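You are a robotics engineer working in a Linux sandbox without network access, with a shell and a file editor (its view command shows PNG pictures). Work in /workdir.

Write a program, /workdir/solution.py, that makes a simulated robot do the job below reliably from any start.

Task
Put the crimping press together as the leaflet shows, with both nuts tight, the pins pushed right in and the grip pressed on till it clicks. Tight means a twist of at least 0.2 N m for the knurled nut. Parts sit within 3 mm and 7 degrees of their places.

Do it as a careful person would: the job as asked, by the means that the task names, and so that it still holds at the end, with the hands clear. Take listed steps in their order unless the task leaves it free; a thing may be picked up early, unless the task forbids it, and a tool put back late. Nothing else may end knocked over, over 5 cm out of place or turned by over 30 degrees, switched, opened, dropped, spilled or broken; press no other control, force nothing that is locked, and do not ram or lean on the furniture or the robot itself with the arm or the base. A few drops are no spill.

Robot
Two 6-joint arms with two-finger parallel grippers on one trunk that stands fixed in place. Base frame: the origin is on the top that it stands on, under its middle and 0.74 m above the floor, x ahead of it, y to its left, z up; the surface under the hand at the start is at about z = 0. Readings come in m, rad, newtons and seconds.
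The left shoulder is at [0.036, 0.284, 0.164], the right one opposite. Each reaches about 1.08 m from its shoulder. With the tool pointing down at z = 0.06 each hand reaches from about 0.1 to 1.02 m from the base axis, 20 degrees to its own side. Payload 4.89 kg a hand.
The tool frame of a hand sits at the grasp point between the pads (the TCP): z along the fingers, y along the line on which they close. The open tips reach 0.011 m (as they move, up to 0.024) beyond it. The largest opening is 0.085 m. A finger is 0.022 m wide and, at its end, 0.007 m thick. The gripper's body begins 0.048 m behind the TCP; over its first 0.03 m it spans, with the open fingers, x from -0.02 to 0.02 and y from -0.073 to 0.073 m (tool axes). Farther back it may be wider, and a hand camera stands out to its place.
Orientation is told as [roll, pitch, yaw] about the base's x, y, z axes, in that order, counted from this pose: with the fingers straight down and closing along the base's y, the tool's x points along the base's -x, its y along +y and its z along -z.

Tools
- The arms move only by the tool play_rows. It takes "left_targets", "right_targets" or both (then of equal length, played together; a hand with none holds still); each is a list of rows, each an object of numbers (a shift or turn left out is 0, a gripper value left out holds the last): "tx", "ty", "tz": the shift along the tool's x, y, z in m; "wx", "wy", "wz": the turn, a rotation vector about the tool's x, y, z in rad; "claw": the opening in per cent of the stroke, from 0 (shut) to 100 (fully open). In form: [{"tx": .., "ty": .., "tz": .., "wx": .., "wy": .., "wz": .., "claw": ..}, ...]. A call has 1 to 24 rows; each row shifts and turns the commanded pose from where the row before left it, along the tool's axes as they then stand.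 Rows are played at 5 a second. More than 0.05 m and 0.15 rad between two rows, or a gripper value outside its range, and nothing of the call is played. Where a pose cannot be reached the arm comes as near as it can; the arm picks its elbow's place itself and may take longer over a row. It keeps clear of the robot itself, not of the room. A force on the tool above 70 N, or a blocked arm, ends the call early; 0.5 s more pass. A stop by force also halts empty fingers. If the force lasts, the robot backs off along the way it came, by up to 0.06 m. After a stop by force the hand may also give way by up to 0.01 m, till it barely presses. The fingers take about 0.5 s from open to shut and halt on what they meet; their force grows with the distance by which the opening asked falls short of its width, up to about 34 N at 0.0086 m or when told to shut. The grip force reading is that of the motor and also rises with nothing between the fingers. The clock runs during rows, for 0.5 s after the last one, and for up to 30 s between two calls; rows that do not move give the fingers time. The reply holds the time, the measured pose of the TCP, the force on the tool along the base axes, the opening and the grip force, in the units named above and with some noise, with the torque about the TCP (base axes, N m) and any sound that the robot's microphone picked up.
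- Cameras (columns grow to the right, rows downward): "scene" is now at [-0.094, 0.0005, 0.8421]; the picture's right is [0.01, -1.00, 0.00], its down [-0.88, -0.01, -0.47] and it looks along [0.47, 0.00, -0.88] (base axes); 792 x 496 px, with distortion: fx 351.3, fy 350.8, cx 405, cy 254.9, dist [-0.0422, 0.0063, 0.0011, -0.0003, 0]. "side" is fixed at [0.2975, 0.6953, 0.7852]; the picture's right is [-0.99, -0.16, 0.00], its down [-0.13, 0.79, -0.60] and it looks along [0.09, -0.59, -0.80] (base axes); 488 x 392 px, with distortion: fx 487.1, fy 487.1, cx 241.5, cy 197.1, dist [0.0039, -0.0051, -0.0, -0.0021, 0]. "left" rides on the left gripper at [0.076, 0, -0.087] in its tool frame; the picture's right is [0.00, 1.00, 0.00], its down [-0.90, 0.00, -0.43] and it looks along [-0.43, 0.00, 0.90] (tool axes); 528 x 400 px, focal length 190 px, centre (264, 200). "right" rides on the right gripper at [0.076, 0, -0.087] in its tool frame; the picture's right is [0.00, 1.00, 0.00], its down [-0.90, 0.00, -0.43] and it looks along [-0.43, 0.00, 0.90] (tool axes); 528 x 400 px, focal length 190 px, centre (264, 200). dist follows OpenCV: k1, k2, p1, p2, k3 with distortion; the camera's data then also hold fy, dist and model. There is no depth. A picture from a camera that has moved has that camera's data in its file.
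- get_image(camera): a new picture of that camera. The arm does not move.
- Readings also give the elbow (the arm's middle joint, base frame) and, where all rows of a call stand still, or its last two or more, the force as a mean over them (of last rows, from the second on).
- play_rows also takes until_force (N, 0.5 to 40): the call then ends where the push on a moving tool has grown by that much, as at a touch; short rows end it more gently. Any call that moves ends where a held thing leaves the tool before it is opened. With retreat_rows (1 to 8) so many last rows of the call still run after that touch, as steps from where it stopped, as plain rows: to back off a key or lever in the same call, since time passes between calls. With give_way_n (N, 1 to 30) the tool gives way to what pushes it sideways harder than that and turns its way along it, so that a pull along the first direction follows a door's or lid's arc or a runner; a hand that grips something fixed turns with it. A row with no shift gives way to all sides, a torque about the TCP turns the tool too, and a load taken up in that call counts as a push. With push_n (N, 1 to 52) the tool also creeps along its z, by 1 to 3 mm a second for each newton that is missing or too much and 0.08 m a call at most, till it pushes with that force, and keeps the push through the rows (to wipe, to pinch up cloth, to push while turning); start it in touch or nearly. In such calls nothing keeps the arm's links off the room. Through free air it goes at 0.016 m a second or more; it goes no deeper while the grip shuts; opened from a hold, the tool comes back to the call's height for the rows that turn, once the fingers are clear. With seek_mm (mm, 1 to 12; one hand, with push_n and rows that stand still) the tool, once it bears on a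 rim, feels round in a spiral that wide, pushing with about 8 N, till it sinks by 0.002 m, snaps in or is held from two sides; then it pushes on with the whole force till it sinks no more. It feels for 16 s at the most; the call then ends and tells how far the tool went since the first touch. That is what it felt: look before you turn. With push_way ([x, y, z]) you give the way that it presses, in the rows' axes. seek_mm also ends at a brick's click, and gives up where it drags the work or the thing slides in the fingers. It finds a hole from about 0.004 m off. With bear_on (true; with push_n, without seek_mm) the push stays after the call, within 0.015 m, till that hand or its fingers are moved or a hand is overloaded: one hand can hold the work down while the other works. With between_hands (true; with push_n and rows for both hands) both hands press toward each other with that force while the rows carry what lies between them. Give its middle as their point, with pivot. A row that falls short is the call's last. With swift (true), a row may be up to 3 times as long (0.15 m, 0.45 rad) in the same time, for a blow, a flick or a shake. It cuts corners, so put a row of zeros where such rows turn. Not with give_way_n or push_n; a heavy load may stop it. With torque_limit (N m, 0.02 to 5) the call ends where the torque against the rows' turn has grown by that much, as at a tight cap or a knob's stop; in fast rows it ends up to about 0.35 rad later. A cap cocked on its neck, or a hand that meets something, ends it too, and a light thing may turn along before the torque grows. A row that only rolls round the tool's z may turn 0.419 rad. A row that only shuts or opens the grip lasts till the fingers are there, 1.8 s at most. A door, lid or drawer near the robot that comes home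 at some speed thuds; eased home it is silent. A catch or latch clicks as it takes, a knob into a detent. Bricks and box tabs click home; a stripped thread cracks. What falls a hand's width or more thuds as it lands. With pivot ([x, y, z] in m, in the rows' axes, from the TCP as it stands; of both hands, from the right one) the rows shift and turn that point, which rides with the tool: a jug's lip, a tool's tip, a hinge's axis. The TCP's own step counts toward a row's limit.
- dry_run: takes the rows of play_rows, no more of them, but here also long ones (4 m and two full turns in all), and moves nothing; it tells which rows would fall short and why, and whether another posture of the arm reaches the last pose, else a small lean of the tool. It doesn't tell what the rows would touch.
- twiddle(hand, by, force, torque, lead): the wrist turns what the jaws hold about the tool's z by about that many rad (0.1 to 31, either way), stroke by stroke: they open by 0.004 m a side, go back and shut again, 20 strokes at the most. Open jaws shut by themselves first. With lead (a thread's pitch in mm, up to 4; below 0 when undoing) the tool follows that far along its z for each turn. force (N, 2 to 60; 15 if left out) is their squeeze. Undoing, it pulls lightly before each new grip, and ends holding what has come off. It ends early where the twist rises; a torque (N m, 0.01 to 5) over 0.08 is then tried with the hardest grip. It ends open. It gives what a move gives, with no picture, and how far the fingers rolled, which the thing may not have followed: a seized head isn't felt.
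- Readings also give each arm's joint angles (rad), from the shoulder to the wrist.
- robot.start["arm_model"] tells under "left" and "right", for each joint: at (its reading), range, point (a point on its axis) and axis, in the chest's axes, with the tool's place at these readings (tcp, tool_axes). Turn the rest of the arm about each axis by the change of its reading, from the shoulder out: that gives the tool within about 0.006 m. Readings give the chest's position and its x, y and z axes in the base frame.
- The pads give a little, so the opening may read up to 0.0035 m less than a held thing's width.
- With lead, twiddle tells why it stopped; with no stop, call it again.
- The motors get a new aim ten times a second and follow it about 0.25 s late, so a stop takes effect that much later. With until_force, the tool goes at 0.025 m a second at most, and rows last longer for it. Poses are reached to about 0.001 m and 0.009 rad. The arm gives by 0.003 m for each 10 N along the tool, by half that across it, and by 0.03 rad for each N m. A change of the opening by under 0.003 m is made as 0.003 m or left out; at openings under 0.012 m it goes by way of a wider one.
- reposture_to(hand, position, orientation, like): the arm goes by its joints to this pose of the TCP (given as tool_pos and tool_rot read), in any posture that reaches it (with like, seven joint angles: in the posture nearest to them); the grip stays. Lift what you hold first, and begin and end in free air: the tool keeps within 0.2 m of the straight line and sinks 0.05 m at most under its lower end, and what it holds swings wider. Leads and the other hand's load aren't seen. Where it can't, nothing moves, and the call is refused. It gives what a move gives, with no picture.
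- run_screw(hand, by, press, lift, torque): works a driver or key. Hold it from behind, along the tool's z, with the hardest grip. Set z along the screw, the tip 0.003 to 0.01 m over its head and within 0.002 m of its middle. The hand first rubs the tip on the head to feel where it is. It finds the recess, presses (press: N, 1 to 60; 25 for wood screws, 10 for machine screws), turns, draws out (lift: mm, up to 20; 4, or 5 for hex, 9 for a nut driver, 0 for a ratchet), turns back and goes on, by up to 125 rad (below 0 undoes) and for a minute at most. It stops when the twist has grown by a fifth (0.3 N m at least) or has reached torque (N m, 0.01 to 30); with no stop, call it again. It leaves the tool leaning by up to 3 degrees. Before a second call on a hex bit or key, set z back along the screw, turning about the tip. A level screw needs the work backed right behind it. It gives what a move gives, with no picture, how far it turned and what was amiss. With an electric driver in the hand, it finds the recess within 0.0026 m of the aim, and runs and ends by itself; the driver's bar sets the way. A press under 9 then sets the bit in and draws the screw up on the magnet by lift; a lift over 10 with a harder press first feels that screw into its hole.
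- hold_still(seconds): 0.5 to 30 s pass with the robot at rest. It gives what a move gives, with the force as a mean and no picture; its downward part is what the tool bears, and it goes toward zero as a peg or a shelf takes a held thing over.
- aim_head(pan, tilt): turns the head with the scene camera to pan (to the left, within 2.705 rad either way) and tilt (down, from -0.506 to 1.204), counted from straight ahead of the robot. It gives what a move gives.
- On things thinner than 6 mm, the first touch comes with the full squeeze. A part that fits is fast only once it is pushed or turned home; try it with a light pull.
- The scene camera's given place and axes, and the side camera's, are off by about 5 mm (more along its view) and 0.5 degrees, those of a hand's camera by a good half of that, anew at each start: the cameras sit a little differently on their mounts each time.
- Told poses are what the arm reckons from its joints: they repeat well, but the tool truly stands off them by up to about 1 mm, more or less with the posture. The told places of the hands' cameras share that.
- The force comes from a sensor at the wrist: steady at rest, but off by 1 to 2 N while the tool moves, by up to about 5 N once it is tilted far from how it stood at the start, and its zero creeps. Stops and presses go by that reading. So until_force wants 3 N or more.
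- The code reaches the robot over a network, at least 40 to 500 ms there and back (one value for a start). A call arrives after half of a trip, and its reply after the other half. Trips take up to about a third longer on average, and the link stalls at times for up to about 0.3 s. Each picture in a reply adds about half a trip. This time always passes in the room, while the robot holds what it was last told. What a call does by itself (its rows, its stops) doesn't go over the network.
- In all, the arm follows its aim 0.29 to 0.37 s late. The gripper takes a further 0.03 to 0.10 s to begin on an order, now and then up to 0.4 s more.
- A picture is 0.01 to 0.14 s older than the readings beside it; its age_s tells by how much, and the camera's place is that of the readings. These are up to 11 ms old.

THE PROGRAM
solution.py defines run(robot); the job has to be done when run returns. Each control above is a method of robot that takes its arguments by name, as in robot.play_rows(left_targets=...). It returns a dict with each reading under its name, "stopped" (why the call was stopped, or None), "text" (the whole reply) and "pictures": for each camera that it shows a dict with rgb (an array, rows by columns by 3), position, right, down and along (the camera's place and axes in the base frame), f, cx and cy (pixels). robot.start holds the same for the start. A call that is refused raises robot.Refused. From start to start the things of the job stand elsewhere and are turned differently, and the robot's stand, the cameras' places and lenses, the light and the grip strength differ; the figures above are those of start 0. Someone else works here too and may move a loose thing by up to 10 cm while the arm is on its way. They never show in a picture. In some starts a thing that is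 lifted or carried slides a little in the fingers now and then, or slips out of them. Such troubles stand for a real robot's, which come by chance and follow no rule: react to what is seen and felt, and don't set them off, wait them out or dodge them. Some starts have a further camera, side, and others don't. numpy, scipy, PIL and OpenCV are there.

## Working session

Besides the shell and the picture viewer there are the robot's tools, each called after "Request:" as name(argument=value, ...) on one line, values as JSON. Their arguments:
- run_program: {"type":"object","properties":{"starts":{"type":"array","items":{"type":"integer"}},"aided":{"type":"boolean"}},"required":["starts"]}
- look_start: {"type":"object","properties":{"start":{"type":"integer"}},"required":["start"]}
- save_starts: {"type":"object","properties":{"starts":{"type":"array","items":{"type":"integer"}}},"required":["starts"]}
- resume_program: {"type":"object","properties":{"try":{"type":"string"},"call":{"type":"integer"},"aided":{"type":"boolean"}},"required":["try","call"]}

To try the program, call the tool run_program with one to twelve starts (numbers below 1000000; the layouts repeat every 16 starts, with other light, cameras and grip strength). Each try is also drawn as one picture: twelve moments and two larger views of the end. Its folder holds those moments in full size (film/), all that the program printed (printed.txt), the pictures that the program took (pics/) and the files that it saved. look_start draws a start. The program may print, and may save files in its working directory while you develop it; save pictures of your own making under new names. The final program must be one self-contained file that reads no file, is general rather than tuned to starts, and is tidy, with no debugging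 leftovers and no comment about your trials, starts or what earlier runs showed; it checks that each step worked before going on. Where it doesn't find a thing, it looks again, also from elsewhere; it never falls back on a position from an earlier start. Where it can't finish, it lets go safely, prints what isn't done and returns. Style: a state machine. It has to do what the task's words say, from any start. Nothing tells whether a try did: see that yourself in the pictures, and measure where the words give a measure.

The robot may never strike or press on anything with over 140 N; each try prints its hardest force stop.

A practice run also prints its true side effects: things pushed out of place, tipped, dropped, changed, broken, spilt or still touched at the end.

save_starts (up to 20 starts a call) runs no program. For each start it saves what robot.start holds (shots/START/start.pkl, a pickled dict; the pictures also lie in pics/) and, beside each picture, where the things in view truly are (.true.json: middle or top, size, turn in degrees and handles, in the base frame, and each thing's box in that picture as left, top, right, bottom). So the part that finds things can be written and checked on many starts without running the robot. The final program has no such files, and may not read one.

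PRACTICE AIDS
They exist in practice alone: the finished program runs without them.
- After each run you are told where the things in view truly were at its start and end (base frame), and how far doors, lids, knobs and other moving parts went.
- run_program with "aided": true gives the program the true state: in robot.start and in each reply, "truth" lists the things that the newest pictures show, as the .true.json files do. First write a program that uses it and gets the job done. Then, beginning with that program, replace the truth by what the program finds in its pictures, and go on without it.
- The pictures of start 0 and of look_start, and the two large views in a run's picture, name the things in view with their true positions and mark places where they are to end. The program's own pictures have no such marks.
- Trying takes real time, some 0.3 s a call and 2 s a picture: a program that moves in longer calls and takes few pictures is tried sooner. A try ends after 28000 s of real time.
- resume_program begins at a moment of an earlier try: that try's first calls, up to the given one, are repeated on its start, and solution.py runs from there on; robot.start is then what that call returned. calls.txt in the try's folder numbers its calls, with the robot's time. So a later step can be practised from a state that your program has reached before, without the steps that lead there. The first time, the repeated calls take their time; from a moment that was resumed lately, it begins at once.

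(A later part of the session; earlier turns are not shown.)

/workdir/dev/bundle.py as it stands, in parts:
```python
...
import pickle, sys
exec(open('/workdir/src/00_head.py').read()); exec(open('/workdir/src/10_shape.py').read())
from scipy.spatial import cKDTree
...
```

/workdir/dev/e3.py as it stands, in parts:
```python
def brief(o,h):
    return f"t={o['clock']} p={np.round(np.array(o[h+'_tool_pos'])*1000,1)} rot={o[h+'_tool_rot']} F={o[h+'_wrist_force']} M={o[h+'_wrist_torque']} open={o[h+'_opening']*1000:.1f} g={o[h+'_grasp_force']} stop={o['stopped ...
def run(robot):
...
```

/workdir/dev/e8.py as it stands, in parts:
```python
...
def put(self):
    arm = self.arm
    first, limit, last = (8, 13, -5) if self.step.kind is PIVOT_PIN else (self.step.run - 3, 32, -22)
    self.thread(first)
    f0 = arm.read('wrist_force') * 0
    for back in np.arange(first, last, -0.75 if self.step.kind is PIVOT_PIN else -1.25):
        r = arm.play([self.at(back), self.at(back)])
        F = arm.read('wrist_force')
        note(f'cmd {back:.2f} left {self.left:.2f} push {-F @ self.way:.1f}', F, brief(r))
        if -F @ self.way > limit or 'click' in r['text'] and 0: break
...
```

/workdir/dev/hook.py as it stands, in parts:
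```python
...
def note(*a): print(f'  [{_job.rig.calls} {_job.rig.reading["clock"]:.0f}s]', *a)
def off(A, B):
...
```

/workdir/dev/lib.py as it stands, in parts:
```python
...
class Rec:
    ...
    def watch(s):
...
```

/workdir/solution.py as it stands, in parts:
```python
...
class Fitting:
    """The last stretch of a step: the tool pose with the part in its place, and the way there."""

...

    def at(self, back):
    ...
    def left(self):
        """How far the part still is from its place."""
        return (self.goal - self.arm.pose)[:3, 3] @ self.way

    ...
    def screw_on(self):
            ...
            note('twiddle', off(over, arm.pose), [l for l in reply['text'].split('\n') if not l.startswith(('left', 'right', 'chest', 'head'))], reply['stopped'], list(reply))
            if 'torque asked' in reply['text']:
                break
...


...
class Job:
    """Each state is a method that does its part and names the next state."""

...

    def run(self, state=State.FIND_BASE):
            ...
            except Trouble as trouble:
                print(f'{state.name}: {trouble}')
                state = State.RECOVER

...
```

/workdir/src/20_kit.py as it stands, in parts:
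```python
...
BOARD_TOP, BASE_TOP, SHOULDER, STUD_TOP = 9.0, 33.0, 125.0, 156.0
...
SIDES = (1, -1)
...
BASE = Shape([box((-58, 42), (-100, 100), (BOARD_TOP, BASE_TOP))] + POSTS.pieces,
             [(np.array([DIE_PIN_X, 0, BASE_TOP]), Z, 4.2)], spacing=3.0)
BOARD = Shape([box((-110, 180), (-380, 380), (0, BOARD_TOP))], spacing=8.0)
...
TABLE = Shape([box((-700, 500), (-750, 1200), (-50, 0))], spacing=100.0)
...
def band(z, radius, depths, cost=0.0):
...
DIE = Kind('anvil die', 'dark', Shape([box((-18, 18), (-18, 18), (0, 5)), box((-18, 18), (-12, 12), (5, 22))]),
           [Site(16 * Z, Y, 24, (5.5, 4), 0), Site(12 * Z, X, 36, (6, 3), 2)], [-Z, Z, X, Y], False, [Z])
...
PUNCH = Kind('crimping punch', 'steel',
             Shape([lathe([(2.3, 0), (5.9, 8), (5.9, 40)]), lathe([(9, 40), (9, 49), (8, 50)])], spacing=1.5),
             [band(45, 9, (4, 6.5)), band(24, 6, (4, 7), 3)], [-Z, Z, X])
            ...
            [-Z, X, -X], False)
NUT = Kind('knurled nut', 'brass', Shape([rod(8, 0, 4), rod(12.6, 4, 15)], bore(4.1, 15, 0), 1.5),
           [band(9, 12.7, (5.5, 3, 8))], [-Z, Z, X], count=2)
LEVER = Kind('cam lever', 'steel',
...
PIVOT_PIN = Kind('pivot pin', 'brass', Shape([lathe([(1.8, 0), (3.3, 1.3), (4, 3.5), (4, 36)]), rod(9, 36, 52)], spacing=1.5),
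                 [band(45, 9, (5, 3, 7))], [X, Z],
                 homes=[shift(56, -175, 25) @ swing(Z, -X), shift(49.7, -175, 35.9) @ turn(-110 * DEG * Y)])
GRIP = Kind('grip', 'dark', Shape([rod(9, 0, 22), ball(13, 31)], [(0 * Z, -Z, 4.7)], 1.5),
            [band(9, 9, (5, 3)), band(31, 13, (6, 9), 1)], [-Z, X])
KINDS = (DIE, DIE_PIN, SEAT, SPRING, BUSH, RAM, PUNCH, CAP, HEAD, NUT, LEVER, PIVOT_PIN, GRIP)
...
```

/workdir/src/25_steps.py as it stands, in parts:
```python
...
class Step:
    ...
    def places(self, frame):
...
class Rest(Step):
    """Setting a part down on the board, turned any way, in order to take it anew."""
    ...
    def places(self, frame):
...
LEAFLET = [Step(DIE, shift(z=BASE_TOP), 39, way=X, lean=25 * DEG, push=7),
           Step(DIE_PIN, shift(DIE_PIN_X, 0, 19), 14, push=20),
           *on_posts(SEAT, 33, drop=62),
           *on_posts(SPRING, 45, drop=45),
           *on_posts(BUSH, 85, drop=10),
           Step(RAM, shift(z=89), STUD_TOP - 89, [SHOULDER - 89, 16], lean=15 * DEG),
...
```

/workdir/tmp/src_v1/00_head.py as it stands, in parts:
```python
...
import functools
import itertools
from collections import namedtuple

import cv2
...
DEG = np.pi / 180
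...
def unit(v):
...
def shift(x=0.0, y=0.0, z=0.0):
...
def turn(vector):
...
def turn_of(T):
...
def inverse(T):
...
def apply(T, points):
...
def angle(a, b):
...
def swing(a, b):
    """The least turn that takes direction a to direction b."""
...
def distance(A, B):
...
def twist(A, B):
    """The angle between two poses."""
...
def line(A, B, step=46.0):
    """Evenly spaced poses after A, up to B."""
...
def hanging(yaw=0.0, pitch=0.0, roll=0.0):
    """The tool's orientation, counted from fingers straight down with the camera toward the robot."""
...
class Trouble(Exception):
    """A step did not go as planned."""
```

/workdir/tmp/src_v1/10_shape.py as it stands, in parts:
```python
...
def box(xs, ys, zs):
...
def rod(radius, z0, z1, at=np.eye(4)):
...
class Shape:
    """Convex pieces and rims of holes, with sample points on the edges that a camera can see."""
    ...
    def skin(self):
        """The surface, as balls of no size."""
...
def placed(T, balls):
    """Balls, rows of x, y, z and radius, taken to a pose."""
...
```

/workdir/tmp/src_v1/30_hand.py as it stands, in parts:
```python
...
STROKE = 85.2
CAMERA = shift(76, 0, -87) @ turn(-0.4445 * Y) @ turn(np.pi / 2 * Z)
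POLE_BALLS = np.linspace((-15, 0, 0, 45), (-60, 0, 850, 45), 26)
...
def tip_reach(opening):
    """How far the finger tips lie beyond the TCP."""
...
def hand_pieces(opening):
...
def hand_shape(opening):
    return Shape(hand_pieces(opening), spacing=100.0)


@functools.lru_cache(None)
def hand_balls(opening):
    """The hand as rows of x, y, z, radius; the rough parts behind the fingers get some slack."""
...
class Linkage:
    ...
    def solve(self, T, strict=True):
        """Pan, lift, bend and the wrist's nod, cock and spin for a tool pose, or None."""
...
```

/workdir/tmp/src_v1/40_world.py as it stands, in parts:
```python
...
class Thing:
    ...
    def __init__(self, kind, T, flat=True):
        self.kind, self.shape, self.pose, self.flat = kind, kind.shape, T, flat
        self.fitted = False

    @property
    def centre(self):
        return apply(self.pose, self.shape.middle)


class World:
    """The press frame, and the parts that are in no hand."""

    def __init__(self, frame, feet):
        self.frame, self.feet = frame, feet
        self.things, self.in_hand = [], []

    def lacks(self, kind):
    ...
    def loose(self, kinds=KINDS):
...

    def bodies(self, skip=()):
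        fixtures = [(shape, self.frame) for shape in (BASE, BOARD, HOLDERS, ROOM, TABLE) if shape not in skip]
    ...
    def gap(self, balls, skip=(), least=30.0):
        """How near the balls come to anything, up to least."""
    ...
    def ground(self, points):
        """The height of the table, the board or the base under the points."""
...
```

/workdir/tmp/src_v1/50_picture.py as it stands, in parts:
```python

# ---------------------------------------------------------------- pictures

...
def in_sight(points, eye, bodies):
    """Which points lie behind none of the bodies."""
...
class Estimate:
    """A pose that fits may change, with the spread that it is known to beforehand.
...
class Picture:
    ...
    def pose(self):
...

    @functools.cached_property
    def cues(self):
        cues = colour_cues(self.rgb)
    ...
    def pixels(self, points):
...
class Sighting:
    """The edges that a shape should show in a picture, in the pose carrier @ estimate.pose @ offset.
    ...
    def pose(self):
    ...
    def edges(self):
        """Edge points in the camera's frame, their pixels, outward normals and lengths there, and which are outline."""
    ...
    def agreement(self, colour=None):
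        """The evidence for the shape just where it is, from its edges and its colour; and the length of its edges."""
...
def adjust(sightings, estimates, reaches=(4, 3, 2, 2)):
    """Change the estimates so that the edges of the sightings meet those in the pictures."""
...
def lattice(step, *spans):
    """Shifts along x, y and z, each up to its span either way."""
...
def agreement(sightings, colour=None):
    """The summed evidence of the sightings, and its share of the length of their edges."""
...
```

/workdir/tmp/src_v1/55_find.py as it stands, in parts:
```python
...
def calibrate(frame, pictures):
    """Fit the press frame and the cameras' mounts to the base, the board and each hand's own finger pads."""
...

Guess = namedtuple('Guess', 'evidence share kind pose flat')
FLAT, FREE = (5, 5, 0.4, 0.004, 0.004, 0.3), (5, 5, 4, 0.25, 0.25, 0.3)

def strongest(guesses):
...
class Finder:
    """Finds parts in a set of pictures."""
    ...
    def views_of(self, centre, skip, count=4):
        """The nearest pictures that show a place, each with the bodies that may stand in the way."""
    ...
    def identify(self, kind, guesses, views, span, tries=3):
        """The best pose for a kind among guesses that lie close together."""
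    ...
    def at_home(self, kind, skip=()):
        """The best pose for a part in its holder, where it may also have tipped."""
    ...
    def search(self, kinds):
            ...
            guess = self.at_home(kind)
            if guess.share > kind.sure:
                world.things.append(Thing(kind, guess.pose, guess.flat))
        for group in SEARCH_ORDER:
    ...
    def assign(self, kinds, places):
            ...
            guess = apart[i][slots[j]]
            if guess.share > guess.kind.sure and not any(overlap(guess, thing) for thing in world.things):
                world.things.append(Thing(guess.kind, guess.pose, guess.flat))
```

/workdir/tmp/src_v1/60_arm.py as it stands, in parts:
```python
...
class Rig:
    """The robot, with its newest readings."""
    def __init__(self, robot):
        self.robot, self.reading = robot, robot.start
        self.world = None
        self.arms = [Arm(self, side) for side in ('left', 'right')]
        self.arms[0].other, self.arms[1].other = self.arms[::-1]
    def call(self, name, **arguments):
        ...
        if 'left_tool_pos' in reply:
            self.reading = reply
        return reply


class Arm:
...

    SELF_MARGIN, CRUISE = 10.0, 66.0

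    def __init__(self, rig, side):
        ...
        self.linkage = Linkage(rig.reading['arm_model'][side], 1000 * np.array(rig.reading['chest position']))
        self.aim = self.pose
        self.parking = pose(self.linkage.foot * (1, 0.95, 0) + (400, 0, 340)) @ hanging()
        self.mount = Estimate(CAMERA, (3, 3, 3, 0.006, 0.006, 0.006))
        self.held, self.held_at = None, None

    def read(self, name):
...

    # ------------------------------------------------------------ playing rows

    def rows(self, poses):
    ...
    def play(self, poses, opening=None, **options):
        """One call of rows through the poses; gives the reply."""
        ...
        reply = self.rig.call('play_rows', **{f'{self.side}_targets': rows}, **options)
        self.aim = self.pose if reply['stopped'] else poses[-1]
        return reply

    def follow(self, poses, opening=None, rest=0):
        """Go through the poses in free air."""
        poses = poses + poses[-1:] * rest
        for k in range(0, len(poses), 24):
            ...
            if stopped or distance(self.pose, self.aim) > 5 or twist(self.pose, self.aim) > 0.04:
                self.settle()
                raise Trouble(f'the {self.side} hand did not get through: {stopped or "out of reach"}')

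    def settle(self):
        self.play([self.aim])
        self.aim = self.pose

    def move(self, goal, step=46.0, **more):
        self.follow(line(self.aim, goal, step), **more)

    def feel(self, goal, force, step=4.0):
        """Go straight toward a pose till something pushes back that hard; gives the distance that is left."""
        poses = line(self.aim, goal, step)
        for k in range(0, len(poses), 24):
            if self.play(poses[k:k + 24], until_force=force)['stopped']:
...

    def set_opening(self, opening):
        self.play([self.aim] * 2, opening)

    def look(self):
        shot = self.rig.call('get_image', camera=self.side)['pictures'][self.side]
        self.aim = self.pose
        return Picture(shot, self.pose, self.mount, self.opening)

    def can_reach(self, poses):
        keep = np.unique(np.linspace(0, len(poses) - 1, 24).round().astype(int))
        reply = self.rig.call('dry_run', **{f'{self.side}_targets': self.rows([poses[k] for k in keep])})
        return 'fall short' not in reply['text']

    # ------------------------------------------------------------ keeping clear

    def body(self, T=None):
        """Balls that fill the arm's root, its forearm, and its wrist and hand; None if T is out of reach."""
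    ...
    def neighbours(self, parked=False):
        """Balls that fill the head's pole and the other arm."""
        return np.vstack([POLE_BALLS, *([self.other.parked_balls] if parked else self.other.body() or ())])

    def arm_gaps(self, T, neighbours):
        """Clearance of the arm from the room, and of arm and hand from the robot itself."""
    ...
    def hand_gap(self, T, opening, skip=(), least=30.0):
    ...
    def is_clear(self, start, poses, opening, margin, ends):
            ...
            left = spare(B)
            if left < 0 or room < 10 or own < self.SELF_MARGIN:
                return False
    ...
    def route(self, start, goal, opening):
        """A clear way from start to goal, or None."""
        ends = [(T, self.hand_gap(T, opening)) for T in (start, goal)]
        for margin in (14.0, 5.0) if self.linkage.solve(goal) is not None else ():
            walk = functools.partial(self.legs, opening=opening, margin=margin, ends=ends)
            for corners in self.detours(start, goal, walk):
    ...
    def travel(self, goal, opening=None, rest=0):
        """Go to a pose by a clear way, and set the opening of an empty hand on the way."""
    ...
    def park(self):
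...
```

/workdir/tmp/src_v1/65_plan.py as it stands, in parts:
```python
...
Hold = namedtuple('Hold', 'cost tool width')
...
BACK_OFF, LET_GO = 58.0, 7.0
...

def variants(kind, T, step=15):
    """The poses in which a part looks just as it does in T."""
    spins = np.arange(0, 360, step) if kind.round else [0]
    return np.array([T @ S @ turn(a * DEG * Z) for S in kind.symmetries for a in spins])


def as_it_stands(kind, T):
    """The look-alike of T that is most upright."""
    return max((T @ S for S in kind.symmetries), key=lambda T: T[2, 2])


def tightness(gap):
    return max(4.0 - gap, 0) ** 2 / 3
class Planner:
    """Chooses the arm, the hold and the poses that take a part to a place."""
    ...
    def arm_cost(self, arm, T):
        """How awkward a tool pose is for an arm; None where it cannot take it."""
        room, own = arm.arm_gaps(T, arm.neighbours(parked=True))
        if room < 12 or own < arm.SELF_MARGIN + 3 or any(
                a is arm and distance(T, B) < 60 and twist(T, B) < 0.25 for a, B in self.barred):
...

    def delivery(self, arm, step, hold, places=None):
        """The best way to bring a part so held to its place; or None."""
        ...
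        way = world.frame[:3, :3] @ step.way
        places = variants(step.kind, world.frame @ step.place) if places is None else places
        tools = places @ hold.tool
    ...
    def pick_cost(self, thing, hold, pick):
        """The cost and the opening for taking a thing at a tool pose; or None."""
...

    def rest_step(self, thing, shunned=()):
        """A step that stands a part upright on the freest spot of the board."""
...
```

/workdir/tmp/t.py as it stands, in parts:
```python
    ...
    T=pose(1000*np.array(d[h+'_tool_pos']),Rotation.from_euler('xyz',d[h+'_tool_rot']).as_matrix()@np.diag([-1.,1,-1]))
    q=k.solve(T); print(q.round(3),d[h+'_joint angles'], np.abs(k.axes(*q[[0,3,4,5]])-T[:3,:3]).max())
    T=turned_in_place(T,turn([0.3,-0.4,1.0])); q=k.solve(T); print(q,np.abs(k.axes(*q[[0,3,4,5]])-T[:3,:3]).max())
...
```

```bash
cd /workdir
python3 - <<'E'
def sub(f,a,b,n=1):
    s=open(f).read(); assert s.count(a)>=1,(f,a); open(f,'w').write(s.replace(a,b) if n==0 else s.replace(a,b,n))
K='src/20_kit.py'
sub(K,"rod(12.6, 4, 15)","rod(12.8, 4, 15)")
sub(K,"[band(9, 12.7, (5.5, 3, 8))]","[band(9, 12.9, (5.5, 3, 8))]")
sub('src/00_head.py',"import itertools\n","import itertools\nimport re\n")
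A='src/60_arm.py'
sub(A,"        self.world = None\n","        self.world, self.heard = None, ''\n")
sub(A,"            self.reading = reply\n","            self.reading = reply\n        self.heard += ' '.join(re.findall('heard:.*', reply['text']))\n")
sub(A,"        self.held, self.held_at = None, None\n","        self.held, self.held_at, self.held_width = None, None, 0.0\n")
sub(A,'''        self.aim = self.pose if reply['stopped'] else poses[-1]
        return reply
''','''        self.aim = self.aim_after(reply['stopped'], [self.aim] + poses)
        if self.has_slipped:
            raise Trouble(f'the {self.held.kind.name} slipped from the fingers')
        return reply

    def aim_after(self, stopped, poses):
        """The commanded pose after a call that began at the first of the poses."""
        if not stopped:
            return poses[-1]
        row = re.search(r"row (\\d+).*lies on the row's line", stopped)
        A, B = poses[min(int(row[1]), len(poses) - 1) - 1:][:2] if row else (self.pose, self.pose)
        if distance(A, B) < 0.2:
            return self.pose
        way = unit((B - A)[:3, 3])
        return pose(way * (way @ (self.pose - A)[:3, 3])) @ A

    @property
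    def has_slipped(self):
        return self.held is not None and self.opening < self.held_width - 2.5
''')
sub(A,'''    def settle(self):
        self.play([self.aim])
        self.aim = self.pose

''','')
sub(A,'''                self.settle()
''','''                self.aim = self.pose
''')
sub(A,'''    def can_reach(self, poses):
        keep = np.unique(np.linspace(0, len(poses) - 1, 24).round().astype(int))
        reply = self.rig.call('dry_run', **{f'{self.side}_targets': self.rows([poses[k] for k in keep])})
        return 'fall short' not in reply['text']

''','')
sub(A,'''    def set_opening(self, opening):
        self.play([self.aim] * 2, opening)
''','''    def set_opening(self, opening):
        self.play([self.aim] * 2, opening)

    def roll_to(self, spin, lead=0.0, opening=None, **options):
        """Roll the hand till its last joint reads that angle, going `lead` along the tool for each turn."""
        by = spin - self.read('joint angles')[-1]
        shares = np.linspace(0, 1, int(abs(by) / 0.41) + 2)[0 if opening is not None else 1:]
        return self.play([self.aim @ turn(a * Z) @ shift(z=lead * a / (2 * np.pi)) for a in by * shares], opening, **options)
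''')
sub(A,'''        """Balls that fill the head's pole and the other arm."""
        return np.vstack([POLE_BALLS, *([self.other.parked_balls] if parked else self.other.body() or ())])
''','''        """Balls that fill the head's pole, and the other arm with its load."""
        other = self.other
        if parked and not other.held:
            return np.vstack([POLE_BALLS, other.parked_balls])
        load = [placed(other.pose @ other.held_at, other.held.shape.skin[::20]) + (0, 0, 0, 12)] if other.held else []
        return np.vstack([POLE_BALLS, *(other.body() or ()), *load])
''')
sub(A,'''        ends = [(T, self.hand_gap(T, opening)) for T in (start, goal)]
        for margin in (14.0, 5.0) if self.linkage.solve(goal) is not None else ():
''','''        ends = [(T, self.hand_gap(T, opening)) for T in (start, goal)]
        for margin in (14.0, 5.0) if min(self.arm_gaps(goal, self.neighbours())) >= self.MARGIN else ():
''')
sub(A,"if left < 0 or room < 10 or own < self.SELF_MARGIN:","if left < 0 or min(room, own) < self.MARGIN:")
sub(A,"SELF_MARGIN, CRUISE","MARGIN, CRUISE")
P='src/65_plan.py'
sub(P,"if room < 12 or own < arm.SELF_MARGIN + 3 or any(","if min(room, own) < arm.MARGIN + 3 or any(")
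sub(P,'''def variants(kind, T, step=15):
    """The poses in which a part looks just as it does in T."""
    spins = np.arange(0, 360, step) if kind.round else [0]
    return np.array([T @ S @ turn(a * DEG * Z) for S in kind.symmetries for a in spins])


def as_it_stands(kind, T):
    """The look-alike of T that is most upright."""
    return max((T @ S for S in kind.symmetries), key=lambda T: T[2, 2])


''','')
sub(P,"    def delivery(self, arm, step, hold, places=None):","    def delivery(self, arm, step, hold):")
sub(P,"places = variants(step.kind, world.frame @ step.place) if places is None else places","places = step.places(world.frame)")
s=open(P).read(); i=s.index("    def rest_step(")
s=s[:i]+'''    def rests(self, thing, step):
        """Ways to set a part down on a free spot of the board, those that turn it most as the step needs it first."""
        kind, world = thing.kind, self.world

        def merit(spot):
            centre = (world.frame @ spot)[:3, 3]
            room = world.gap(np.array([[*centre + 20 * Z, 0.0]]), [thing, BOARD, TABLE], 200.0) - kind.shape.radius
            return min(room, 60) - abs(spot[0, 3] - 10) / 10 - np.linalg.norm(centre - thing.centre) / 25

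        spots = sorted((shift(x, y, BOARD_TOP) for x in range(-70, 101, 20) for y in range(-330, 331, 20)), key=merit)
        downs = sorted((down for down, _ in kind.downs if kind is not PUNCH or down[2] > -0.9),
                       key=lambda down: down @ step.place[2, :3])
        other_spot = next(spot for spot in spots[::-1] if distance(spot, spots[-1]) > 120)
        return [Rest(kind, spot, down) for down in downs for spot in (spots[-1], other_spot)]

    def views(self, arm, centre, earlier, near, ranges, bodies):
        """Tool poses from which the camera sees a place well and from another side than the earlier eyes, best first."""
        options = []
        for yaw, slant, reach in itertools.product(np.arange(0, 360, 20) * DEG, np.array([8, 25, 42, 55, 68]) * DEG, ranges):
            sight = np.sin(slant) * np.array([np.cos(yaw), np.sin(yaw), 0]) - np.cos(slant) * Z
            T = pose(centre - reach * sight) @ hanging(yaw, 20 * DEG - slant) @ pose(-CAMERA[:3, 3])
            alike = sum(max(55 * DEG - angle(sight, centre - eye), 0) for eye in earlier)
            options.append((twist(T, near) + 9 * alike + reach / 60 + 2 * abs(slant - 36 * DEG), T))
        around = centre + lattice(6, 6, 6, 0)
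        for _, T in sorted(options, key=lambda option: option[0]):
            if in_sight(around, (T @ CAMERA)[:3, 3], bodies).mean() > 0.7:
                awkward = self.arm_cost(arm, T)
                if awkward is not None and awkward < 3.2 and arm.hand_gap(T, arm.opening) > 14:
                    yield T
'''
open(P,'w').write(s)
W='src/40_world.py'
sub(W,"        self.fitted = False\n","        self.fitted, self.way_out = False, 35 * Z\n")
sub(W,"        self.things, self.in_hand = [], []\n","        self.things, self.in_hand, self.refuted = [], [], []\n")
sub(W,'''    def bodies(self''','''    def forget(self, thing):
        """A part is not where it was thought to be."""
        self.things.remove(thing)
        self.refuted.append(thing)

    def least_share(self, kind, T):
        """How well a part has to show in a pose to be believed; better where it has been sought in vain."""
        return kind.plain if any(t.kind is kind and distance(t.pose, T) < 25 for t in self.refuted) else kind.sure

    def bodies(self''')
F='src/55_find.py'
sub(F,"            if guess.share > kind.sure:\n","            if guess.share > world.least_share(kind, guess.pose):\n")
sub(F,"if guess.share > guess.kind.sure and not any(","if guess.share > world.least_share(guess.kind, guess.pose) and not any(")
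H='src/30_hand.py'
sub(H,'''    return Shape(hand_pieces(opening), spacing=100.0)
''','''    return Shape(hand_pieces(opening), spacing=100.0)


WRIST = Shape([rod(42, -260, -90), box((-68, 100), (-24, 24), (-122, -76))], spacing=100.0)
''')
E
cat > src/70_watch.py <<'E'


# ---------------------------------------------------------------- watching the work

# Places of the left camera in the press frame, with the tool's yaw and pitch in degrees; the right ones mirror them.
SURVEY = [(170, 300, 290, 0, 0), (20, 330, 290, 0, 10), (-100, 250, 290, 0, 25), (-20, 90, 290, 0, 20),
          (90, 110, 290, 0, 0), (-10, 70, 270, -90, 0), (-90, 0, 220, 0, -10)]
WIDER_SURVEY = [(-110, 140, 240, -40, 30), (-60, 300, 230, 0, 35), (40, 470, 250, 30, 15), (200, 450, 240, 0, 10),
                (230, 290, 230, -20, 15), (110, 200, 230, 0, 0), (130, 110, 260, -90, 10), (-50, 170, 250, -90, 0)]
LOCAL = (1.5, 1.5, 1.2, 0.003, 0.003, 0.005)
GRIPPED, SLID = (0.3, 0.1, 0.05, 0.003, 0.003, 0.003), (3, 0.2, 3, 0.02, 0.1, 0.02)


class Watch:
    """Takes pictures and keeps the world in step with them."""

    def __init__(self, rig, planner):
        self.rig, self.world, self.planner = rig, rig.world, planner

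    def look(self, arm):
        picture = arm.look()
        picture.wood = [(BOARD, self.world.frame)]
        return picture

    def look_from(self, arm, poses):
        """A list with the picture from the first of the tool poses to which there is a way; else an empty one."""
        for T in itertools.islice(poses, 6):
            way = arm.route(arm.aim, T, arm.opening)
            if way:
                arm.follow(way, rest=2)
                return [self.look(arm)]
        return []

    def look_at(self, arm, centre, eyes, ranges=(160, 200, 260), skip=(), near=None):
        """As look_from, for a view of a place from another side than that of the eyes."""
        bodies = self.world.bodies([TABLE, BOARD, *skip]) + arm.other.screen
        return self.look_from(arm, self.planner.views(arm, centre, eyes, arm.aim if near is None else near, ranges, bodies))

    def look_round(self, arm, centre, count, **more):
        """Pictures of a place from several sides."""
        arm.other.park()
        pictures = []
        for _ in range(count):
            pictures += self.look_at(arm, centre, [p.eye for p in pictures], **more)
        return pictures

    def survey(self, round_):
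        """Pictures of the whole work area; each round looks from other places."""
        pictures = []
        aside = turn(2.4 * round_ * Z)[:3, 0] * 45 * (round_ > 1)
        for arm, side in zip(self.rig.arms, SIDES):
            arm.other.park()
            for x, y, z, yaw, pitch in WIDER_SURVEY if round_ % 2 else SURVEY:
                eye = self.world.frame @ pose(aside + (x, side * y, z)) @ hanging(side * yaw * DEG, pitch * DEG)
                pictures += self.look_from(arm, [shift(z=up) @ eye @ pose(-CAMERA[:3, 3]) for up in (0, 50)])
        return pictures

    def refit(self, thing, pictures):
        """The best guess of a loose thing's pose, near the one that it had."""
        views = pictures, self.world.bodies([TABLE, BOARD, thing])
        finder = Finder(self.world, pictures)
        guesses = [finder.identify(thing.kind, [(thing.pose, spread)], views, span, 1)
                   for spread in ([FLAT, FREE] if len(pictures) > 1 else [FLAT]) for span in (0, 8)]
        if any(distance(thing.pose, self.world.frame @ home) < 25 for home in thing.kind.homes):
            guesses.append(finder.at_home(thing.kind, [thing]))
        return strongest(guesses)

    def update(self, pictures):
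        """Forget the loose things that are no longer where they were, and find those that are lacking."""
        finder = Finder(self.world, pictures)
        for thing in self.world.loose():
            views = [p for p in finder.views_of(thing.centre + 4 * Z, [thing])[0] if np.linalg.norm(p.eye - thing.centre) < 380]
            if views:
                guess = self.refit(thing, views)
                if guess.share < thing.kind.sure or np.linalg.norm(guess.centre - thing.centre) > 4:
                    note('gone', thing.kind.name, thing.centre, round(guess.share, 2), guess.centre)
                    self.world.things.remove(thing)
        finder.search(KINDS)

    def local_frame(self, picture, others=()):
        """The press frame as this one picture shows it, which is free of the errors of the arm."""
        world = self.world
        frame = Estimate(world.frame, LOCAL, picture.tool)
        members = [(BASE, world.frame, BASE)] + [(t.shape, t.pose, t) for t in world.things if t.fitted]
        sightings = [Sighting(picture, shape, frame, world.bodies([TABLE, BOARD, key]) + list(others), offset=inverse(world.frame) @ T)
                     for shape, T, key in members]
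        adjust(sightings, [frame], (3, 2, 2))
        note('frame', round(agreement(sightings)[1], 2), (frame.pose - world.frame)[:3, 3], turn_of(frame.pose @ inverse(world.frame)) * 1000)
        return frame.pose

    def hold_fits(self, arm, pictures, tools):
        """The held part's pose in the tool frame as it was gripped and as it may have slid, each with its evidence.

        The tools are the holding hand's pose as each picture has it.
        """
        kind, pinch = arm.held.kind, shift(z=tip_reach(arm.opening) - 6)
        bodies = self.world.bodies([TABLE, BOARD])

        def sightings(T, spread=None):
            estimate = Estimate(T, spread, pinch)
            return [Sighting(p, kind.shape, estimate, bodies + (arm.screen if k else []), tool)
                    for k, (p, tool) in enumerate(zip(pictures, tools))]

        def fit(T, spread):
            seen = sightings(T, spread)
            adjust(seen, [seen[0].estimate], (3, 2, 2))
            return Guess(*agreement(seen, kind.colour), kind, seen[0].estimate.pose, False)

        shifts, starts = lattice(1.2, 12, 0, 12), []
        for tilt in np.arange(-30, 31, 3) * DEG:
            T = pinch @ turn(tilt * Y) @ inverse(pinch) @ arm.held_at
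            support = sum(s.support(shifts, kind.colour, 2) for s in sightings(T))
            starts.append((support.max(), pose(shifts[support.argmax()]) @ T))
        best = sorted(starts, key=lambda start: start[0])[-2:]
        return fit(arm.held_at, GRIPPED), strongest(fit(T, SLID) for T in [arm.held_at] + [T for _, T in best])

    def measure_hold(self, arm, doubt):
        """Look at the held part and the press, with the other arm too where the part seems to have slid.

        Gives the press frame and the part's pose in the tool frame.
        """
        picture, part = self.look(arm), (arm.held.shape, arm.pose @ arm.held_at)
        frame = self.local_frame(picture, [part])
        firm, slid = self.hold_fits(arm, [picture], [picture.tool])
        corners = arm.held.shape.corners
        drift = np.linalg.norm(picture.pixels(apply(picture.tool @ slid.pose, corners)) - picture.pixels(apply(part[1], corners)), axis=1)
        note('in hand', round(firm.evidence), round(slid.evidence), round(firm.share, 2), round(slid.share, 2), 'drift', round(drift.mean(), 1), off(arm.held_at, slid.pose))
        if not doubt and (drift.mean() < 1.2 or slid.evidence < 1.2 * firm.evidence + 8):
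            return frame, firm.pose
        for witness in self.look_at(arm.other, apply(part[1], arm.held.shape.middle), [picture.eye], (190, 230, 280)):
            tool = self.local_frame(witness, [part] + arm.screen) @ inverse(frame) @ picture.tool
            firm, slid = self.hold_fits(arm, [picture, witness], [picture.tool, tool])
            note('witness', round(firm.evidence), round(slid.evidence), round(firm.share, 2), round(slid.share, 2), off(arm.held_at, slid.pose))
        arm.other.park()
        if max(firm.share, slid.share) < arm.held.kind.sure:
            raise Trouble(f'the {arm.held.kind.name} does not show in the hand')
        return frame, slid.pose if slid.evidence > firm.evidence + (4 if doubt else 0.1 * abs(firm.evidence)) else firm.pose

    def check(self, thing, step, pictures):
        """How far short of its place a part is seen, and how well it shows there."""
        frames = [self.local_frame(picture) for picture in pictures]
        bodies, place = self.world.bodies([TABLE, BOARD, thing]), inverse(self.world.frame) @ thing.pose

        def sightings(back):
            T = pose(-back * step.way) @ place
            estimate = Estimate(T, (0.7, 0.7, 0.7, 0.01, 0.01, 0.01), shift(*T[:3, 3]))
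            return [Sighting(p, thing.shape, estimate, bodies, frame) for p, frame in zip(pictures, frames)]

        def fit(back):
            seen = sightings(back)
            adjust(seen, [seen[0].estimate], (3, 2, 2))
            return *agreement(seen, thing.kind.colour), (place - seen[0].estimate.pose)[:3, 3] @ step.way

        backs = np.arange(-3, step.run + 1, 1.0)
        support = sum(s.support(-np.outer(backs, step.way), thing.kind.colour) for s in sightings(0))
        there, elsewhere = fit(0), fit(backs[support.argmax()])
        note('check', np.round(there, 2), np.round(elsewhere, 2))
        _, share, short = elsewhere if elsewhere[0] > 1.25 * there[0] + 5 else there
        return short, share
E
cat > src/75_fit.py <<'E'


# ---------------------------------------------------------------- putting a held part in its place

HOVER = 6.0
THREAD, PITCH, NUT_TORQUE = 7.0, 1.25, 0.4


class Fitting:
    """The last stretch of a step: the tool pose with the part in its place, and the way there."""

    def __init__(self, arm, step, frame, delivery):
        self.arm, self.step, self.short, self.name = arm, step, delivery.short, step.kind.name
        self.way = frame[:3, :3] @ step.way
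        self.goal = delivery.place @ inverse(arm.held_at)

    def at(self, back):
        return pose(-back * self.way) @ self.goal

    @property
    def start(self):
        return shift(z=HOVER) @ self.at(self.step.run) if self.step is LEAFLET[0] else self.at(self.step.run + HOVER)

    @property
    def left(self):
        """How far the part still is from its place."""
        return (self.goal - self.arm.pose)[:3, 3] @ self.way

    def follow_hand(self):
        """Take the sideways position to which the part has guided the hand as the true one."""
        self.goal = pose((self.arm.pose - self.at(self.left))[:3, 3]) @ self.goal

    def seek(self):
        self.arm.seek(self.way, 10.0)
        note('seek', self.arm.rig.reading['stopped'], 'left', round(self.left, 2), off(self.at(self.left), self.arm.pose))
        self.follow_hand()

    def advance(self, back, force, step):
        """Go on up to that far from the place, or till something pushes back; tells whether it got there."""
        self.arm.feel(self.at(back), force, step, via=self.at((self.goal - self.arm.aim)[:3, 3] @ self.way))
        note('advance', back, 'left', round(self.left, 2), off(self.at(self.left), self.arm.pose), self.arm.read('wrist_force'), self.arm.read('wrist_torque'))
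        return self.left < back + 1.5

    def thread(self, back):
        """Bring the part up to that far from its place, slowly at each rim, and feel for the way where it sticks."""
        stops = [b for entry in self.step.entries for b in (entry + 3, entry - 4) if b > back] + [back]
        for k, stop in enumerate(stops):
            remedies = [self.follow_hand, self.seek, self.seek]
            while self.left > stop + 1.5 and not self.advance(stop, 6.0, 2.0 if k % 2 or self.left - stop < 8 else 5.0):
                if not remedies:
                    raise Trouble(f'the {self.name} sticks {self.left:.0f} mm short of its place')
                remedies.pop(0)()
            if not k:
                self.arm.aim = self.arm.pose

    def level(self):
        """Stand the die on the base before its slot and take it anew, so that it lies level in the fingers."""
        arm, width = self.arm, self.arm.held_width
        arm.feel(shift(z=-5) @ self.at(self.step.run), 3.0, 1.5)
        part, held = self.at(self.step.run) @ arm.held_at, arm.let_go()
        arm.set_opening(width + 5)
        arm.aim = arm.pose
        arm.set_opening(0)
        part[:2, 3] += (arm.pose - self.at(self.step.run))[:2, 3]
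        arm.take(held, inverse(arm.pose) @ part)
        note('level', off(self.at(self.step.run), arm.pose), arm.read('wrist_force'))
        self.goal = shift(z=arm.pose[2, 3] - self.goal[2, 3] + 0.15) @ self.goal

    def put(self):
        """Bring the part home, or as near as the hand may go, and feel that it is there."""
        step, home = self.step, THREAD if self.step.kind is NUT else 0.0
        if isinstance(step, Rest):
            self.advance(-25, 3.0, 2.0)
            return
        if step.kind is DIE:
            self.level()
        self.arm.rig.heard = ''
        self.thread(self.short or home + 4)
        for push in () if self.short else (step.push, 1.3 * step.push):
            self.advance(home - 3 - push / 2.5, push, 1.2)
            if 'snap' in self.arm.rig.heard or 'click' in self.arm.rig.heard if step.kind is GRIP else self.left < home + 2:
                break
        else:
            if not self.short:
                raise Trouble(f'the {self.name} stopped {self.left - home:.1f} mm short of its place')

    def back_out(self):
        """Draw the part back to the start; tells whether it came."""
        return self.arm.feel(self.at(self.step.run + HOVER * (self.step.kind is not DIE)), 15.0) < 3


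def screw_down(arm, place):
    """Run a nut that stands on the start of its thread down to its place, and tighten it."""
    over = pose(place[:3, 3] + (THREAD + 5.5 + tip_reach(26)) * Z, (swing(arm.aim[:3, 2], -Z) @ arm.aim)[:3, :3])
    arm.travel(shift(z=25) @ over, 35.0)
    if arm.feel(over, 4.0, 5.0) > 2:
        raise Trouble('the fingers met something over the nut')
    spin = arm.read('joint angles')[-1]
    for _ in range(9):
        arm.roll_to(-2.9, opening=35.0)
        arm.set_opening(0)
        if arm.opening < 22:
            raise Trouble('the fingers missed the nut')
        reply = arm.roll_to(2.9, PITCH, torque_limit=0.15)
        note('stroke', off(over, arm.pose), arm.read('wrist_force'), arm.read('wrist_torque'), arm.read('joint angles')[-1], reply['stopped'], arm.rig.heard)
        if reply['stopped'] or over[2, 3] - arm.aim[2, 3] > THREAD + 0.5:
            break
    for _ in range(5):
        arm.set_opening(35.0)
        arm.roll_to(0.0)
        reply = arm.rig.call('twiddle', hand=arm.side, by=31.0, force=20, torque=NUT_TORQUE, lead=PITCH)
        arm.aim = arm.pose
        note('twiddle', off(over, arm.pose), [l for l in reply['text'].split('\n') if not l.startswith(('left', 'right', 'chest', 'head'))])
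        if 'torque asked' in reply['text']:
            arm.roll_to(spin)
            return
    raise Trouble('the nut does not get tight')
E
cat > src/80_job.py <<'E'


# ---------------------------------------------------------------- the job, as a state machine

PATIENCE, SURVEYS, TRIES = 14, 4, 3


class State(enum.Enum):
    (FIND_BASE, SURVEY, CHOOSE, APPROACH, PICK, ALIGN, INSERT, RELEASE, CHECK, TIGHTEN,
     RECOVER, BACK_OUT, REPLAN, SEARCH, FINISH, DONE) = range(16)


class Job:
    """Each state is a method that does its part and names the next state."""

    def __init__(self, robot):
        self.rig = Rig(robot)
        self.world = self.rig.world = World(np.eye(4), [arm.linkage.foot for arm in self.rig.arms])
        self.planner = Planner(self.rig)
        self.watch = Watch(self.rig, self.planner)
        self.todo, self.rounds, self.base_is_known = list(LEAFLET), 0, False
        self.arm = self.rig.arms[0]
        self.thing = self.step = self.grasp = self.delivery = self.fitting = self.spot = None
        self.is_secured, self.tries = False, 0
        self.setbacks = self.surveys = 0

    def run(self, state=State.FIND_BASE):
        while state is not State.DONE and self.setbacks < PATIENCE + 12:
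            try:
                state = getattr(self, state.name.lower())()
            except (Trouble, ValueError) as trouble:
                print(f'{state.name}: {trouble}')
                self.setbacks += 1
                state = State.RECOVER
        print('not done: ' + ', '.join(step.kind.name for step in self.todo) if self.todo else 'the press is assembled')

    # ------------------------------------------------------------ finding

    def find_base(self):
        shot = self.rig.robot.start['pictures']['scene']
        for pan, tilt in ((0, 1.08), (0.4, 1.0), (-0.4, 1.0), (0, 0.8)):
            frame = None if self.rounds and shot is self.rig.robot.start['pictures']['scene'] else find_base(shot)
            if frame is not None:
                self.world.frame = frame
                return State.SURVEY
            self.rig.call('aim_head', pan=pan, tilt=tilt)
            shot = self.rig.call('get_image', camera='scene')['pictures']['scene']
        raise Trouble('the base of the press is not in sight')

    def survey(self):
        self.rounds, self.surveys = self.rounds + 1, self.surveys + self.base_is_known
        for arm in self.rig.arms:
            if arm.opening < STROKE - 3:
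                arm.park()
                arm.set_opening(STROKE)
        pictures = self.watch.survey(self.rounds - 1)
        if not self.base_is_known:
            frame = calibrate(self.world.frame, pictures)
            if frame is None:
                raise Trouble('the base of the press is not where it seemed to be')
            self.world.frame, self.base_is_known = frame, True
        self.watch.update(pictures)
        note('survey', self.world.frame[:3, 3], 'lacks', [k.name for k in KINDS if self.world.lacks(k)])
        return State.CHOOSE

    def search(self):
        """Look round the spot where a part was last known."""
        self.setbacks += 1
        arm = min(self.rig.arms, key=lambda arm: np.linalg.norm(arm.linkage.foot - self.spot) - 100 * (arm is self.arm))
        spot = self.spot * (1, 1, 0)
        self.watch.update(self.watch.look_round(arm, spot + (self.world.ground(spot) + 20) * Z, 3, ranges=(220, 280)))
        note('search', self.spot, 'lacks', [k.name for k in KINDS if self.world.lacks(k)])
        return State.CHOOSE

    # ------------------------------------------------------------ one step of the leaflet

    def choose(self):
        if not self.todo or self.setbacks > PATIENCE:
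            return State.FINISH
        step = self.todo[0]
        things = sorted(self.world.loose([step.kind]), key=lambda t: distance(t.pose, self.world.frame @ step.place))
        if self.world.lacks(step.kind) and self.surveys < (1 if things else SURVEYS):
            return State.SURVEY
        if not things:
            print(f'the {step.kind.name} is not to be found')
            return State.FINISH
        rests = ((thing, rest) for thing in things for rest in self.planner.rests(thing, step))
        for self.thing, self.step in itertools.chain(((thing, step) for thing in things), rests):
            self.grasp = self.planner.grasp(self.thing, self.step)
            if self.grasp:
                self.arm, self.delivery, self.is_secured, self.tries = self.grasp.arm, self.grasp.delivery, False, 0
                self.setbacks += self.step is not step
                return State.APPROACH
        self.planner.barred, self.spot = [], self.thing.centre
        print(f'there is no way to take the {step.kind.name} as it seems to lie')
        self.world.forget(self.thing)
        return State.SEARCH

    def approach(self):
        """Go over the part and see just how it lies; from two sides unless it plainly lies flat."""
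        arm, thing = self.arm, self.thing
        hover, pictures = self.grasp.pick @ shift(z=-BACK_OFF), []
        arm.other.park()
        if not thing.flat or thing.kind is PIVOT_PIN or self.setbacks:
            pictures += self.watch.look_at(arm, thing.centre, [(hover @ CAMERA)[:3, 3]], skip=[thing], near=hover)
        arm.travel(hover, self.grasp.opening, rest=2)
        pictures.append(self.watch.look(arm))
        guess = self.watch.refit(thing, pictures)
        note('refit', len(pictures), round(guess.evidence), round(guess.share, 2), guess.centre - thing.centre, round(angle(guess.pose[:3, 2], thing.pose[:3, 2]) / DEG, 1), guess.flat)
        if guess.share < (thing.kind.sure if len(pictures) > 1 else thing.kind.plain):
            print(f'the {thing.kind.name} is not where it was')
            self.spot = thing.centre
            if len(pictures) > 1:
                self.world.forget(thing)
            return State.SEARCH
        change = guess.pose @ inverse(thing.pose)
        if thing.kind.round:
            change = pose(guess.centre) @ swing(thing.pose[:3, 2], guess.pose[:3, 2]) @ pose(-thing.centre)
        thing.pose, thing.flat = change @ thing.pose, guess.flat
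        grasp = self.grasp._replace(pick=change @ self.grasp.pick)
        if twist(change, np.eye(4)) > 4 * DEG or not self.planner.pick_cost(thing, grasp.hold, grasp.pick):
            grasp = self.planner.grasp(thing, self.step, [arm])
            if not grasp:
                self.setbacks += 1
                return State.CHOOSE
        self.grasp, self.delivery = grasp, grasp.delivery
        if distance(arm.aim, grasp.pick @ shift(z=-BACK_OFF)) > 12 or twist(arm.aim, grasp.pick) > 4 * DEG:
            arm.travel(grasp.pick @ shift(z=-BACK_OFF), grasp.opening)
        return State.PICK

    def pick(self):
        arm, thing, hold, pick = self.arm, self.thing, self.grasp.hold, self.grasp.pick
        arm.move(pick @ shift(z=-BACK_OFF + 14), opening=self.grasp.opening)
        if arm.feel(pick, 4.0, 5.0) > 2:
            raise Trouble(f'the fingers met something over the {thing.kind.name}')
        arm.set_opening(0)
        note('grip', round(arm.opening, 1), hold.width, off(pick, arm.pose), arm.read('wrist_force'), arm.read('grasp_force'))
        if abs(arm.opening - hold.width) > 2.5:
            arm.set_opening(self.grasp.opening)
            raise Trouble(f'the fingers missed the {thing.kind.name}')
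        seen = inverse(arm.pose) @ pick
        arm.take(thing, shift(seen[0, 3], 0, seen[2, 3]) @ turn(turn_of(seen) * Y) @ inverse(hold.tool))
        self.world.things.remove(thing)
        if arm.feel(pose(thing.way_out) @ arm.aim, 20.0, 5.0) > 5:
            self.world.things.append(arm.let_go())
            arm.set_opening(self.grasp.opening)
            raise Trouble(f'the {thing.kind.name} does not come free')
        return State.ALIGN

    def align(self):
        """Carry the part to the start of its way, and measure how it stands to the press."""
        arm, step, frame = self.arm, self.step, self.world.frame
        arm.travel(shift(z=4) @ Fitting(arm, step, frame, self.delivery).start, rest=2)
        if not isinstance(step, Rest):
            frame, held_at = self.watch.measure_hold(arm, self.tries > 0)
            has_slid = distance(held_at, arm.held_at) > 2 or twist(held_at, arm.held_at) > 2 * DEG
            arm.held_at = held_at
            if has_slid:
                print(f'the {step.kind.name} has slid in the fingers')
                self.delivery = self.planner.delivery(arm, step, arm.hold)
                if not self.delivery:
                    return State.REPLAN
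        self.delivery = self.delivery._replace(place=self.delivery.place)
        fitting = Fitting(arm, step, frame, self.delivery._replace(place=frame @ inverse(self.world.frame) @ self.delivery.place))
        if twist(arm.aim, fitting.start) > 2 * DEG:
            arm.travel(fitting.start, rest=1)
        else:
            arm.move(fitting.start, rest=1)
        self.fitting = fitting
        return State.INSERT

    def insert(self):
        self.fitting.put()
        self.is_secured = self.step.kind is not NUT
        return State.RELEASE

    def release(self):
        """Open the fingers and draw the hand back; the part is taken to be in its place till it is looked at."""
        arm, thing = self.arm, self.arm.let_go()
        thing.pose, thing.flat, thing.fitted = self.delivery.place, True, False
        self.world.things.append(thing)
        self.spot, self.fitting = (self.fitting.goal @ arm.held_at)[:3, 3], None
        arm.set_opening(arm.held_width + LET_GO)
        arm.move(arm.aim @ shift(z=-45), 12, rest=2)
        return State.CHOOSE if isinstance(self.step, Rest) else State.CHECK

    def check(self):
        """See whether the part is in its place; from more sides where the first look leaves a doubt."""
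        thing, step, arm = self.thing, self.step, self.arm
        pictures = [self.watch.look(arm)]
        allowed = 4.0 + THREAD * (step.kind is NUT and not self.is_secured)
        short, share = self.watch.check(thing, step, pictures)
        if share < thing.kind.sure or short > allowed:
            pictures += self.watch.look_round(arm, thing.centre, 2, skip=[thing])
            short, share = self.watch.check(thing, step, pictures)
        if share < thing.kind.sure / 2:
            print(f'the {step.kind.name} is not in its place')
            self.world.things.remove(thing)
            return State.SEARCH
        if short > allowed or not (self.is_secured or step.drop or step.kind is NUT):
            print(f'the {step.kind.name} has to be put in anew')
            way = self.world.frame[:3, :3] @ step.way
            thing.pose = pose(-short * way) @ thing.pose
            thing.way_out = (short - step.run - HOVER * (step.kind is not DIE)) * way
            self.setbacks += 1
            return State.CHOOSE
        if step.kind is NUT and not self.is_secured:
            return State.TIGHTEN
        print(f'the {step.kind.name} is in')
        thing.fitted, self.planner.barred = True, []
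        self.todo.pop(0)
        self.setbacks = self.surveys = 0
        return State.CHOOSE

    def tighten(self):
        screw_down(self.arm, pose(self.spot))
        self.is_secured = True
        self.arm.move(self.arm.aim @ shift(z=-45), 12, rest=2)
        return State.CHECK

    # ------------------------------------------------------------ when something goes wrong

    def recover(self):
        """Sort out what the hand holds after a trouble, and get it clear."""
        arm = self.arm
        if not self.base_is_known:
            return State.FIND_BASE if self.setbacks < 4 else State.FINISH
        if self.setbacks > PATIENCE + 8:
            return State.FINISH
        if arm.has_slipped and self.fitting:
            return State.RELEASE
        if arm.has_slipped:
            self.spot = apply(arm.pose @ arm.held_at, arm.held.shape.middle)
            if arm.opening > 2.5:
                arm.held_width = arm.opening
                return State.REPLAN
            arm.let_go()
            return State.SEARCH
        if arm.held:
            return State.BACK_OUT if self.fitting else State.REPLAN
        for each in self.rig.arms:
            each.aim = each.pose
            if each.hand_gap(each.aim, each.opening) < 15:
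                each.feel(each.aim @ shift(z=-50), 15.0, 5.0)
        if self.grasp is None or self.thing.fitted:
            return State.CHOOSE
        if self.setbacks > 2:
            self.planner.barred.append((arm, self.grasp.pick))
        self.spot = self.thing.centre
        return State.SEARCH

    def back_out(self):
        if not self.fitting.back_out():
            return State.RELEASE
        self.fitting, self.tries = None, self.tries + 1
        return State.ALIGN if self.tries < TRIES else State.REPLAN

    def replan(self):
        """Find another way to bring the held part to its place, else set it down."""
        arm, step = self.arm, self.todo[0]
        self.tries += 1
        if self.delivery:
            self.planner.barred.append((arm, self.delivery.place @ inverse(arm.held_at)))
        self.thing.pose = arm.pose @ arm.held_at
        for self.step in [step] * (self.tries < TRIES) + self.planner.rests(self.thing, step):
            self.delivery = self.planner.delivery(arm, self.step, arm.hold)
            if self.delivery:
                return State.ALIGN
        self.planner.barred = []
        raise Trouble(f'there is no place for the {self.thing.kind.name}')

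    def finish(self):
        """Put down what is still held, and take the hands away."""
        for arm in self.rig.arms:
            if arm.held:
                arm.let_go()
                arm.feel(shift(z=-250) @ arm.aim, 4.0, 5.0)
                arm.set_opening(arm.opening + LET_GO)
                arm.move(arm.aim @ shift(z=-45), 12)
        for arm in self.rig.arms if self.base_is_known else ():
            arm.park()
        return State.DONE


def run(robot):
    Job(robot).run()
E
python3 - <<'E'
def sub(f,a,b,n=1):
    s=open(f).read(); assert s.count(a)>=1,(f,a); open(f,'w').write(s.replace(a,b) if n==0 else s.replace(a,b,n))
A='src/60_arm.py'
sub(A,'''    def feel(self, goal, force, step=4.0):
        """Go straight toward a pose till something pushes back that hard; gives the distance that is left."""
        poses = line(self.aim, goal, step)
''','''    def feel(self, goal, force, step=4.0, via=None):
        """Go straight toward a pose till something pushes back that hard; gives the distance that is left."""
        poses = line(self.aim, goal, step)
        if via is not None:
            poses = line(via, goal, step)
''')
sub(A,'''    # ------------------------------------------------------------ playing rows
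''','''    # ------------------------------------------------------------ what the hand holds

    def take(self, thing, held_at):
        self.held, self.held_at, self.held_width = thing, held_at, self.opening
        self.rig.world.in_hand = [thing]

    def let_go(self):
        """Strike the held thing off, and give it."""
        thing, self.held, self.rig.world.in_hand = self.held, None, []
        return thing

    @property
    def hold(self):
        return Hold(0.0, inverse(self.held_at), self.held_width)

    @property
    def has_slipped(self):
        return self.held is not None and self.opening < self.held_width - 2.5

    @property
    def screen(self):
        """The hand and wrist, as bodies that may stand in another camera's way."""
        return [(hand_shape(round(self.opening)), self.pose), (WRIST, self.pose)]

    # ------------------------------------------------------------ playing rows
''')
sub(A,'''

    @property
    def has_slipped(self):
        return self.held is not None and self.opening < self.held_width - 2.5

    def follow''','''

    def follow''')
sub('src/50_picture.py','''    @functools.cached_property
    def cues''','''    @property
    def eye(self):
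        return self.pose[:3, 3]

    @functools.cached_property
    def cues''')
sub('src/55_find.py','''Guess = namedtuple('Guess', 'evidence share kind pose flat')
''','''class Guess(namedtuple('Guess', 'evidence share kind pose flat')):
    """A pose in which a part may lie; the share is its evidence for each pixel of its edges."""

    @property
    def centre(self):
        return apply(self.pose, self.kind.shape.middle)


''')
sub('src/80_job.py',"        self.delivery = self.delivery._replace(place=self.delivery.place)\n","")
E
grep -n "has_slipped" src/60_arm.py
```

```text
65:    def has_slipped(self):
87:        if self.has_slipped:
```

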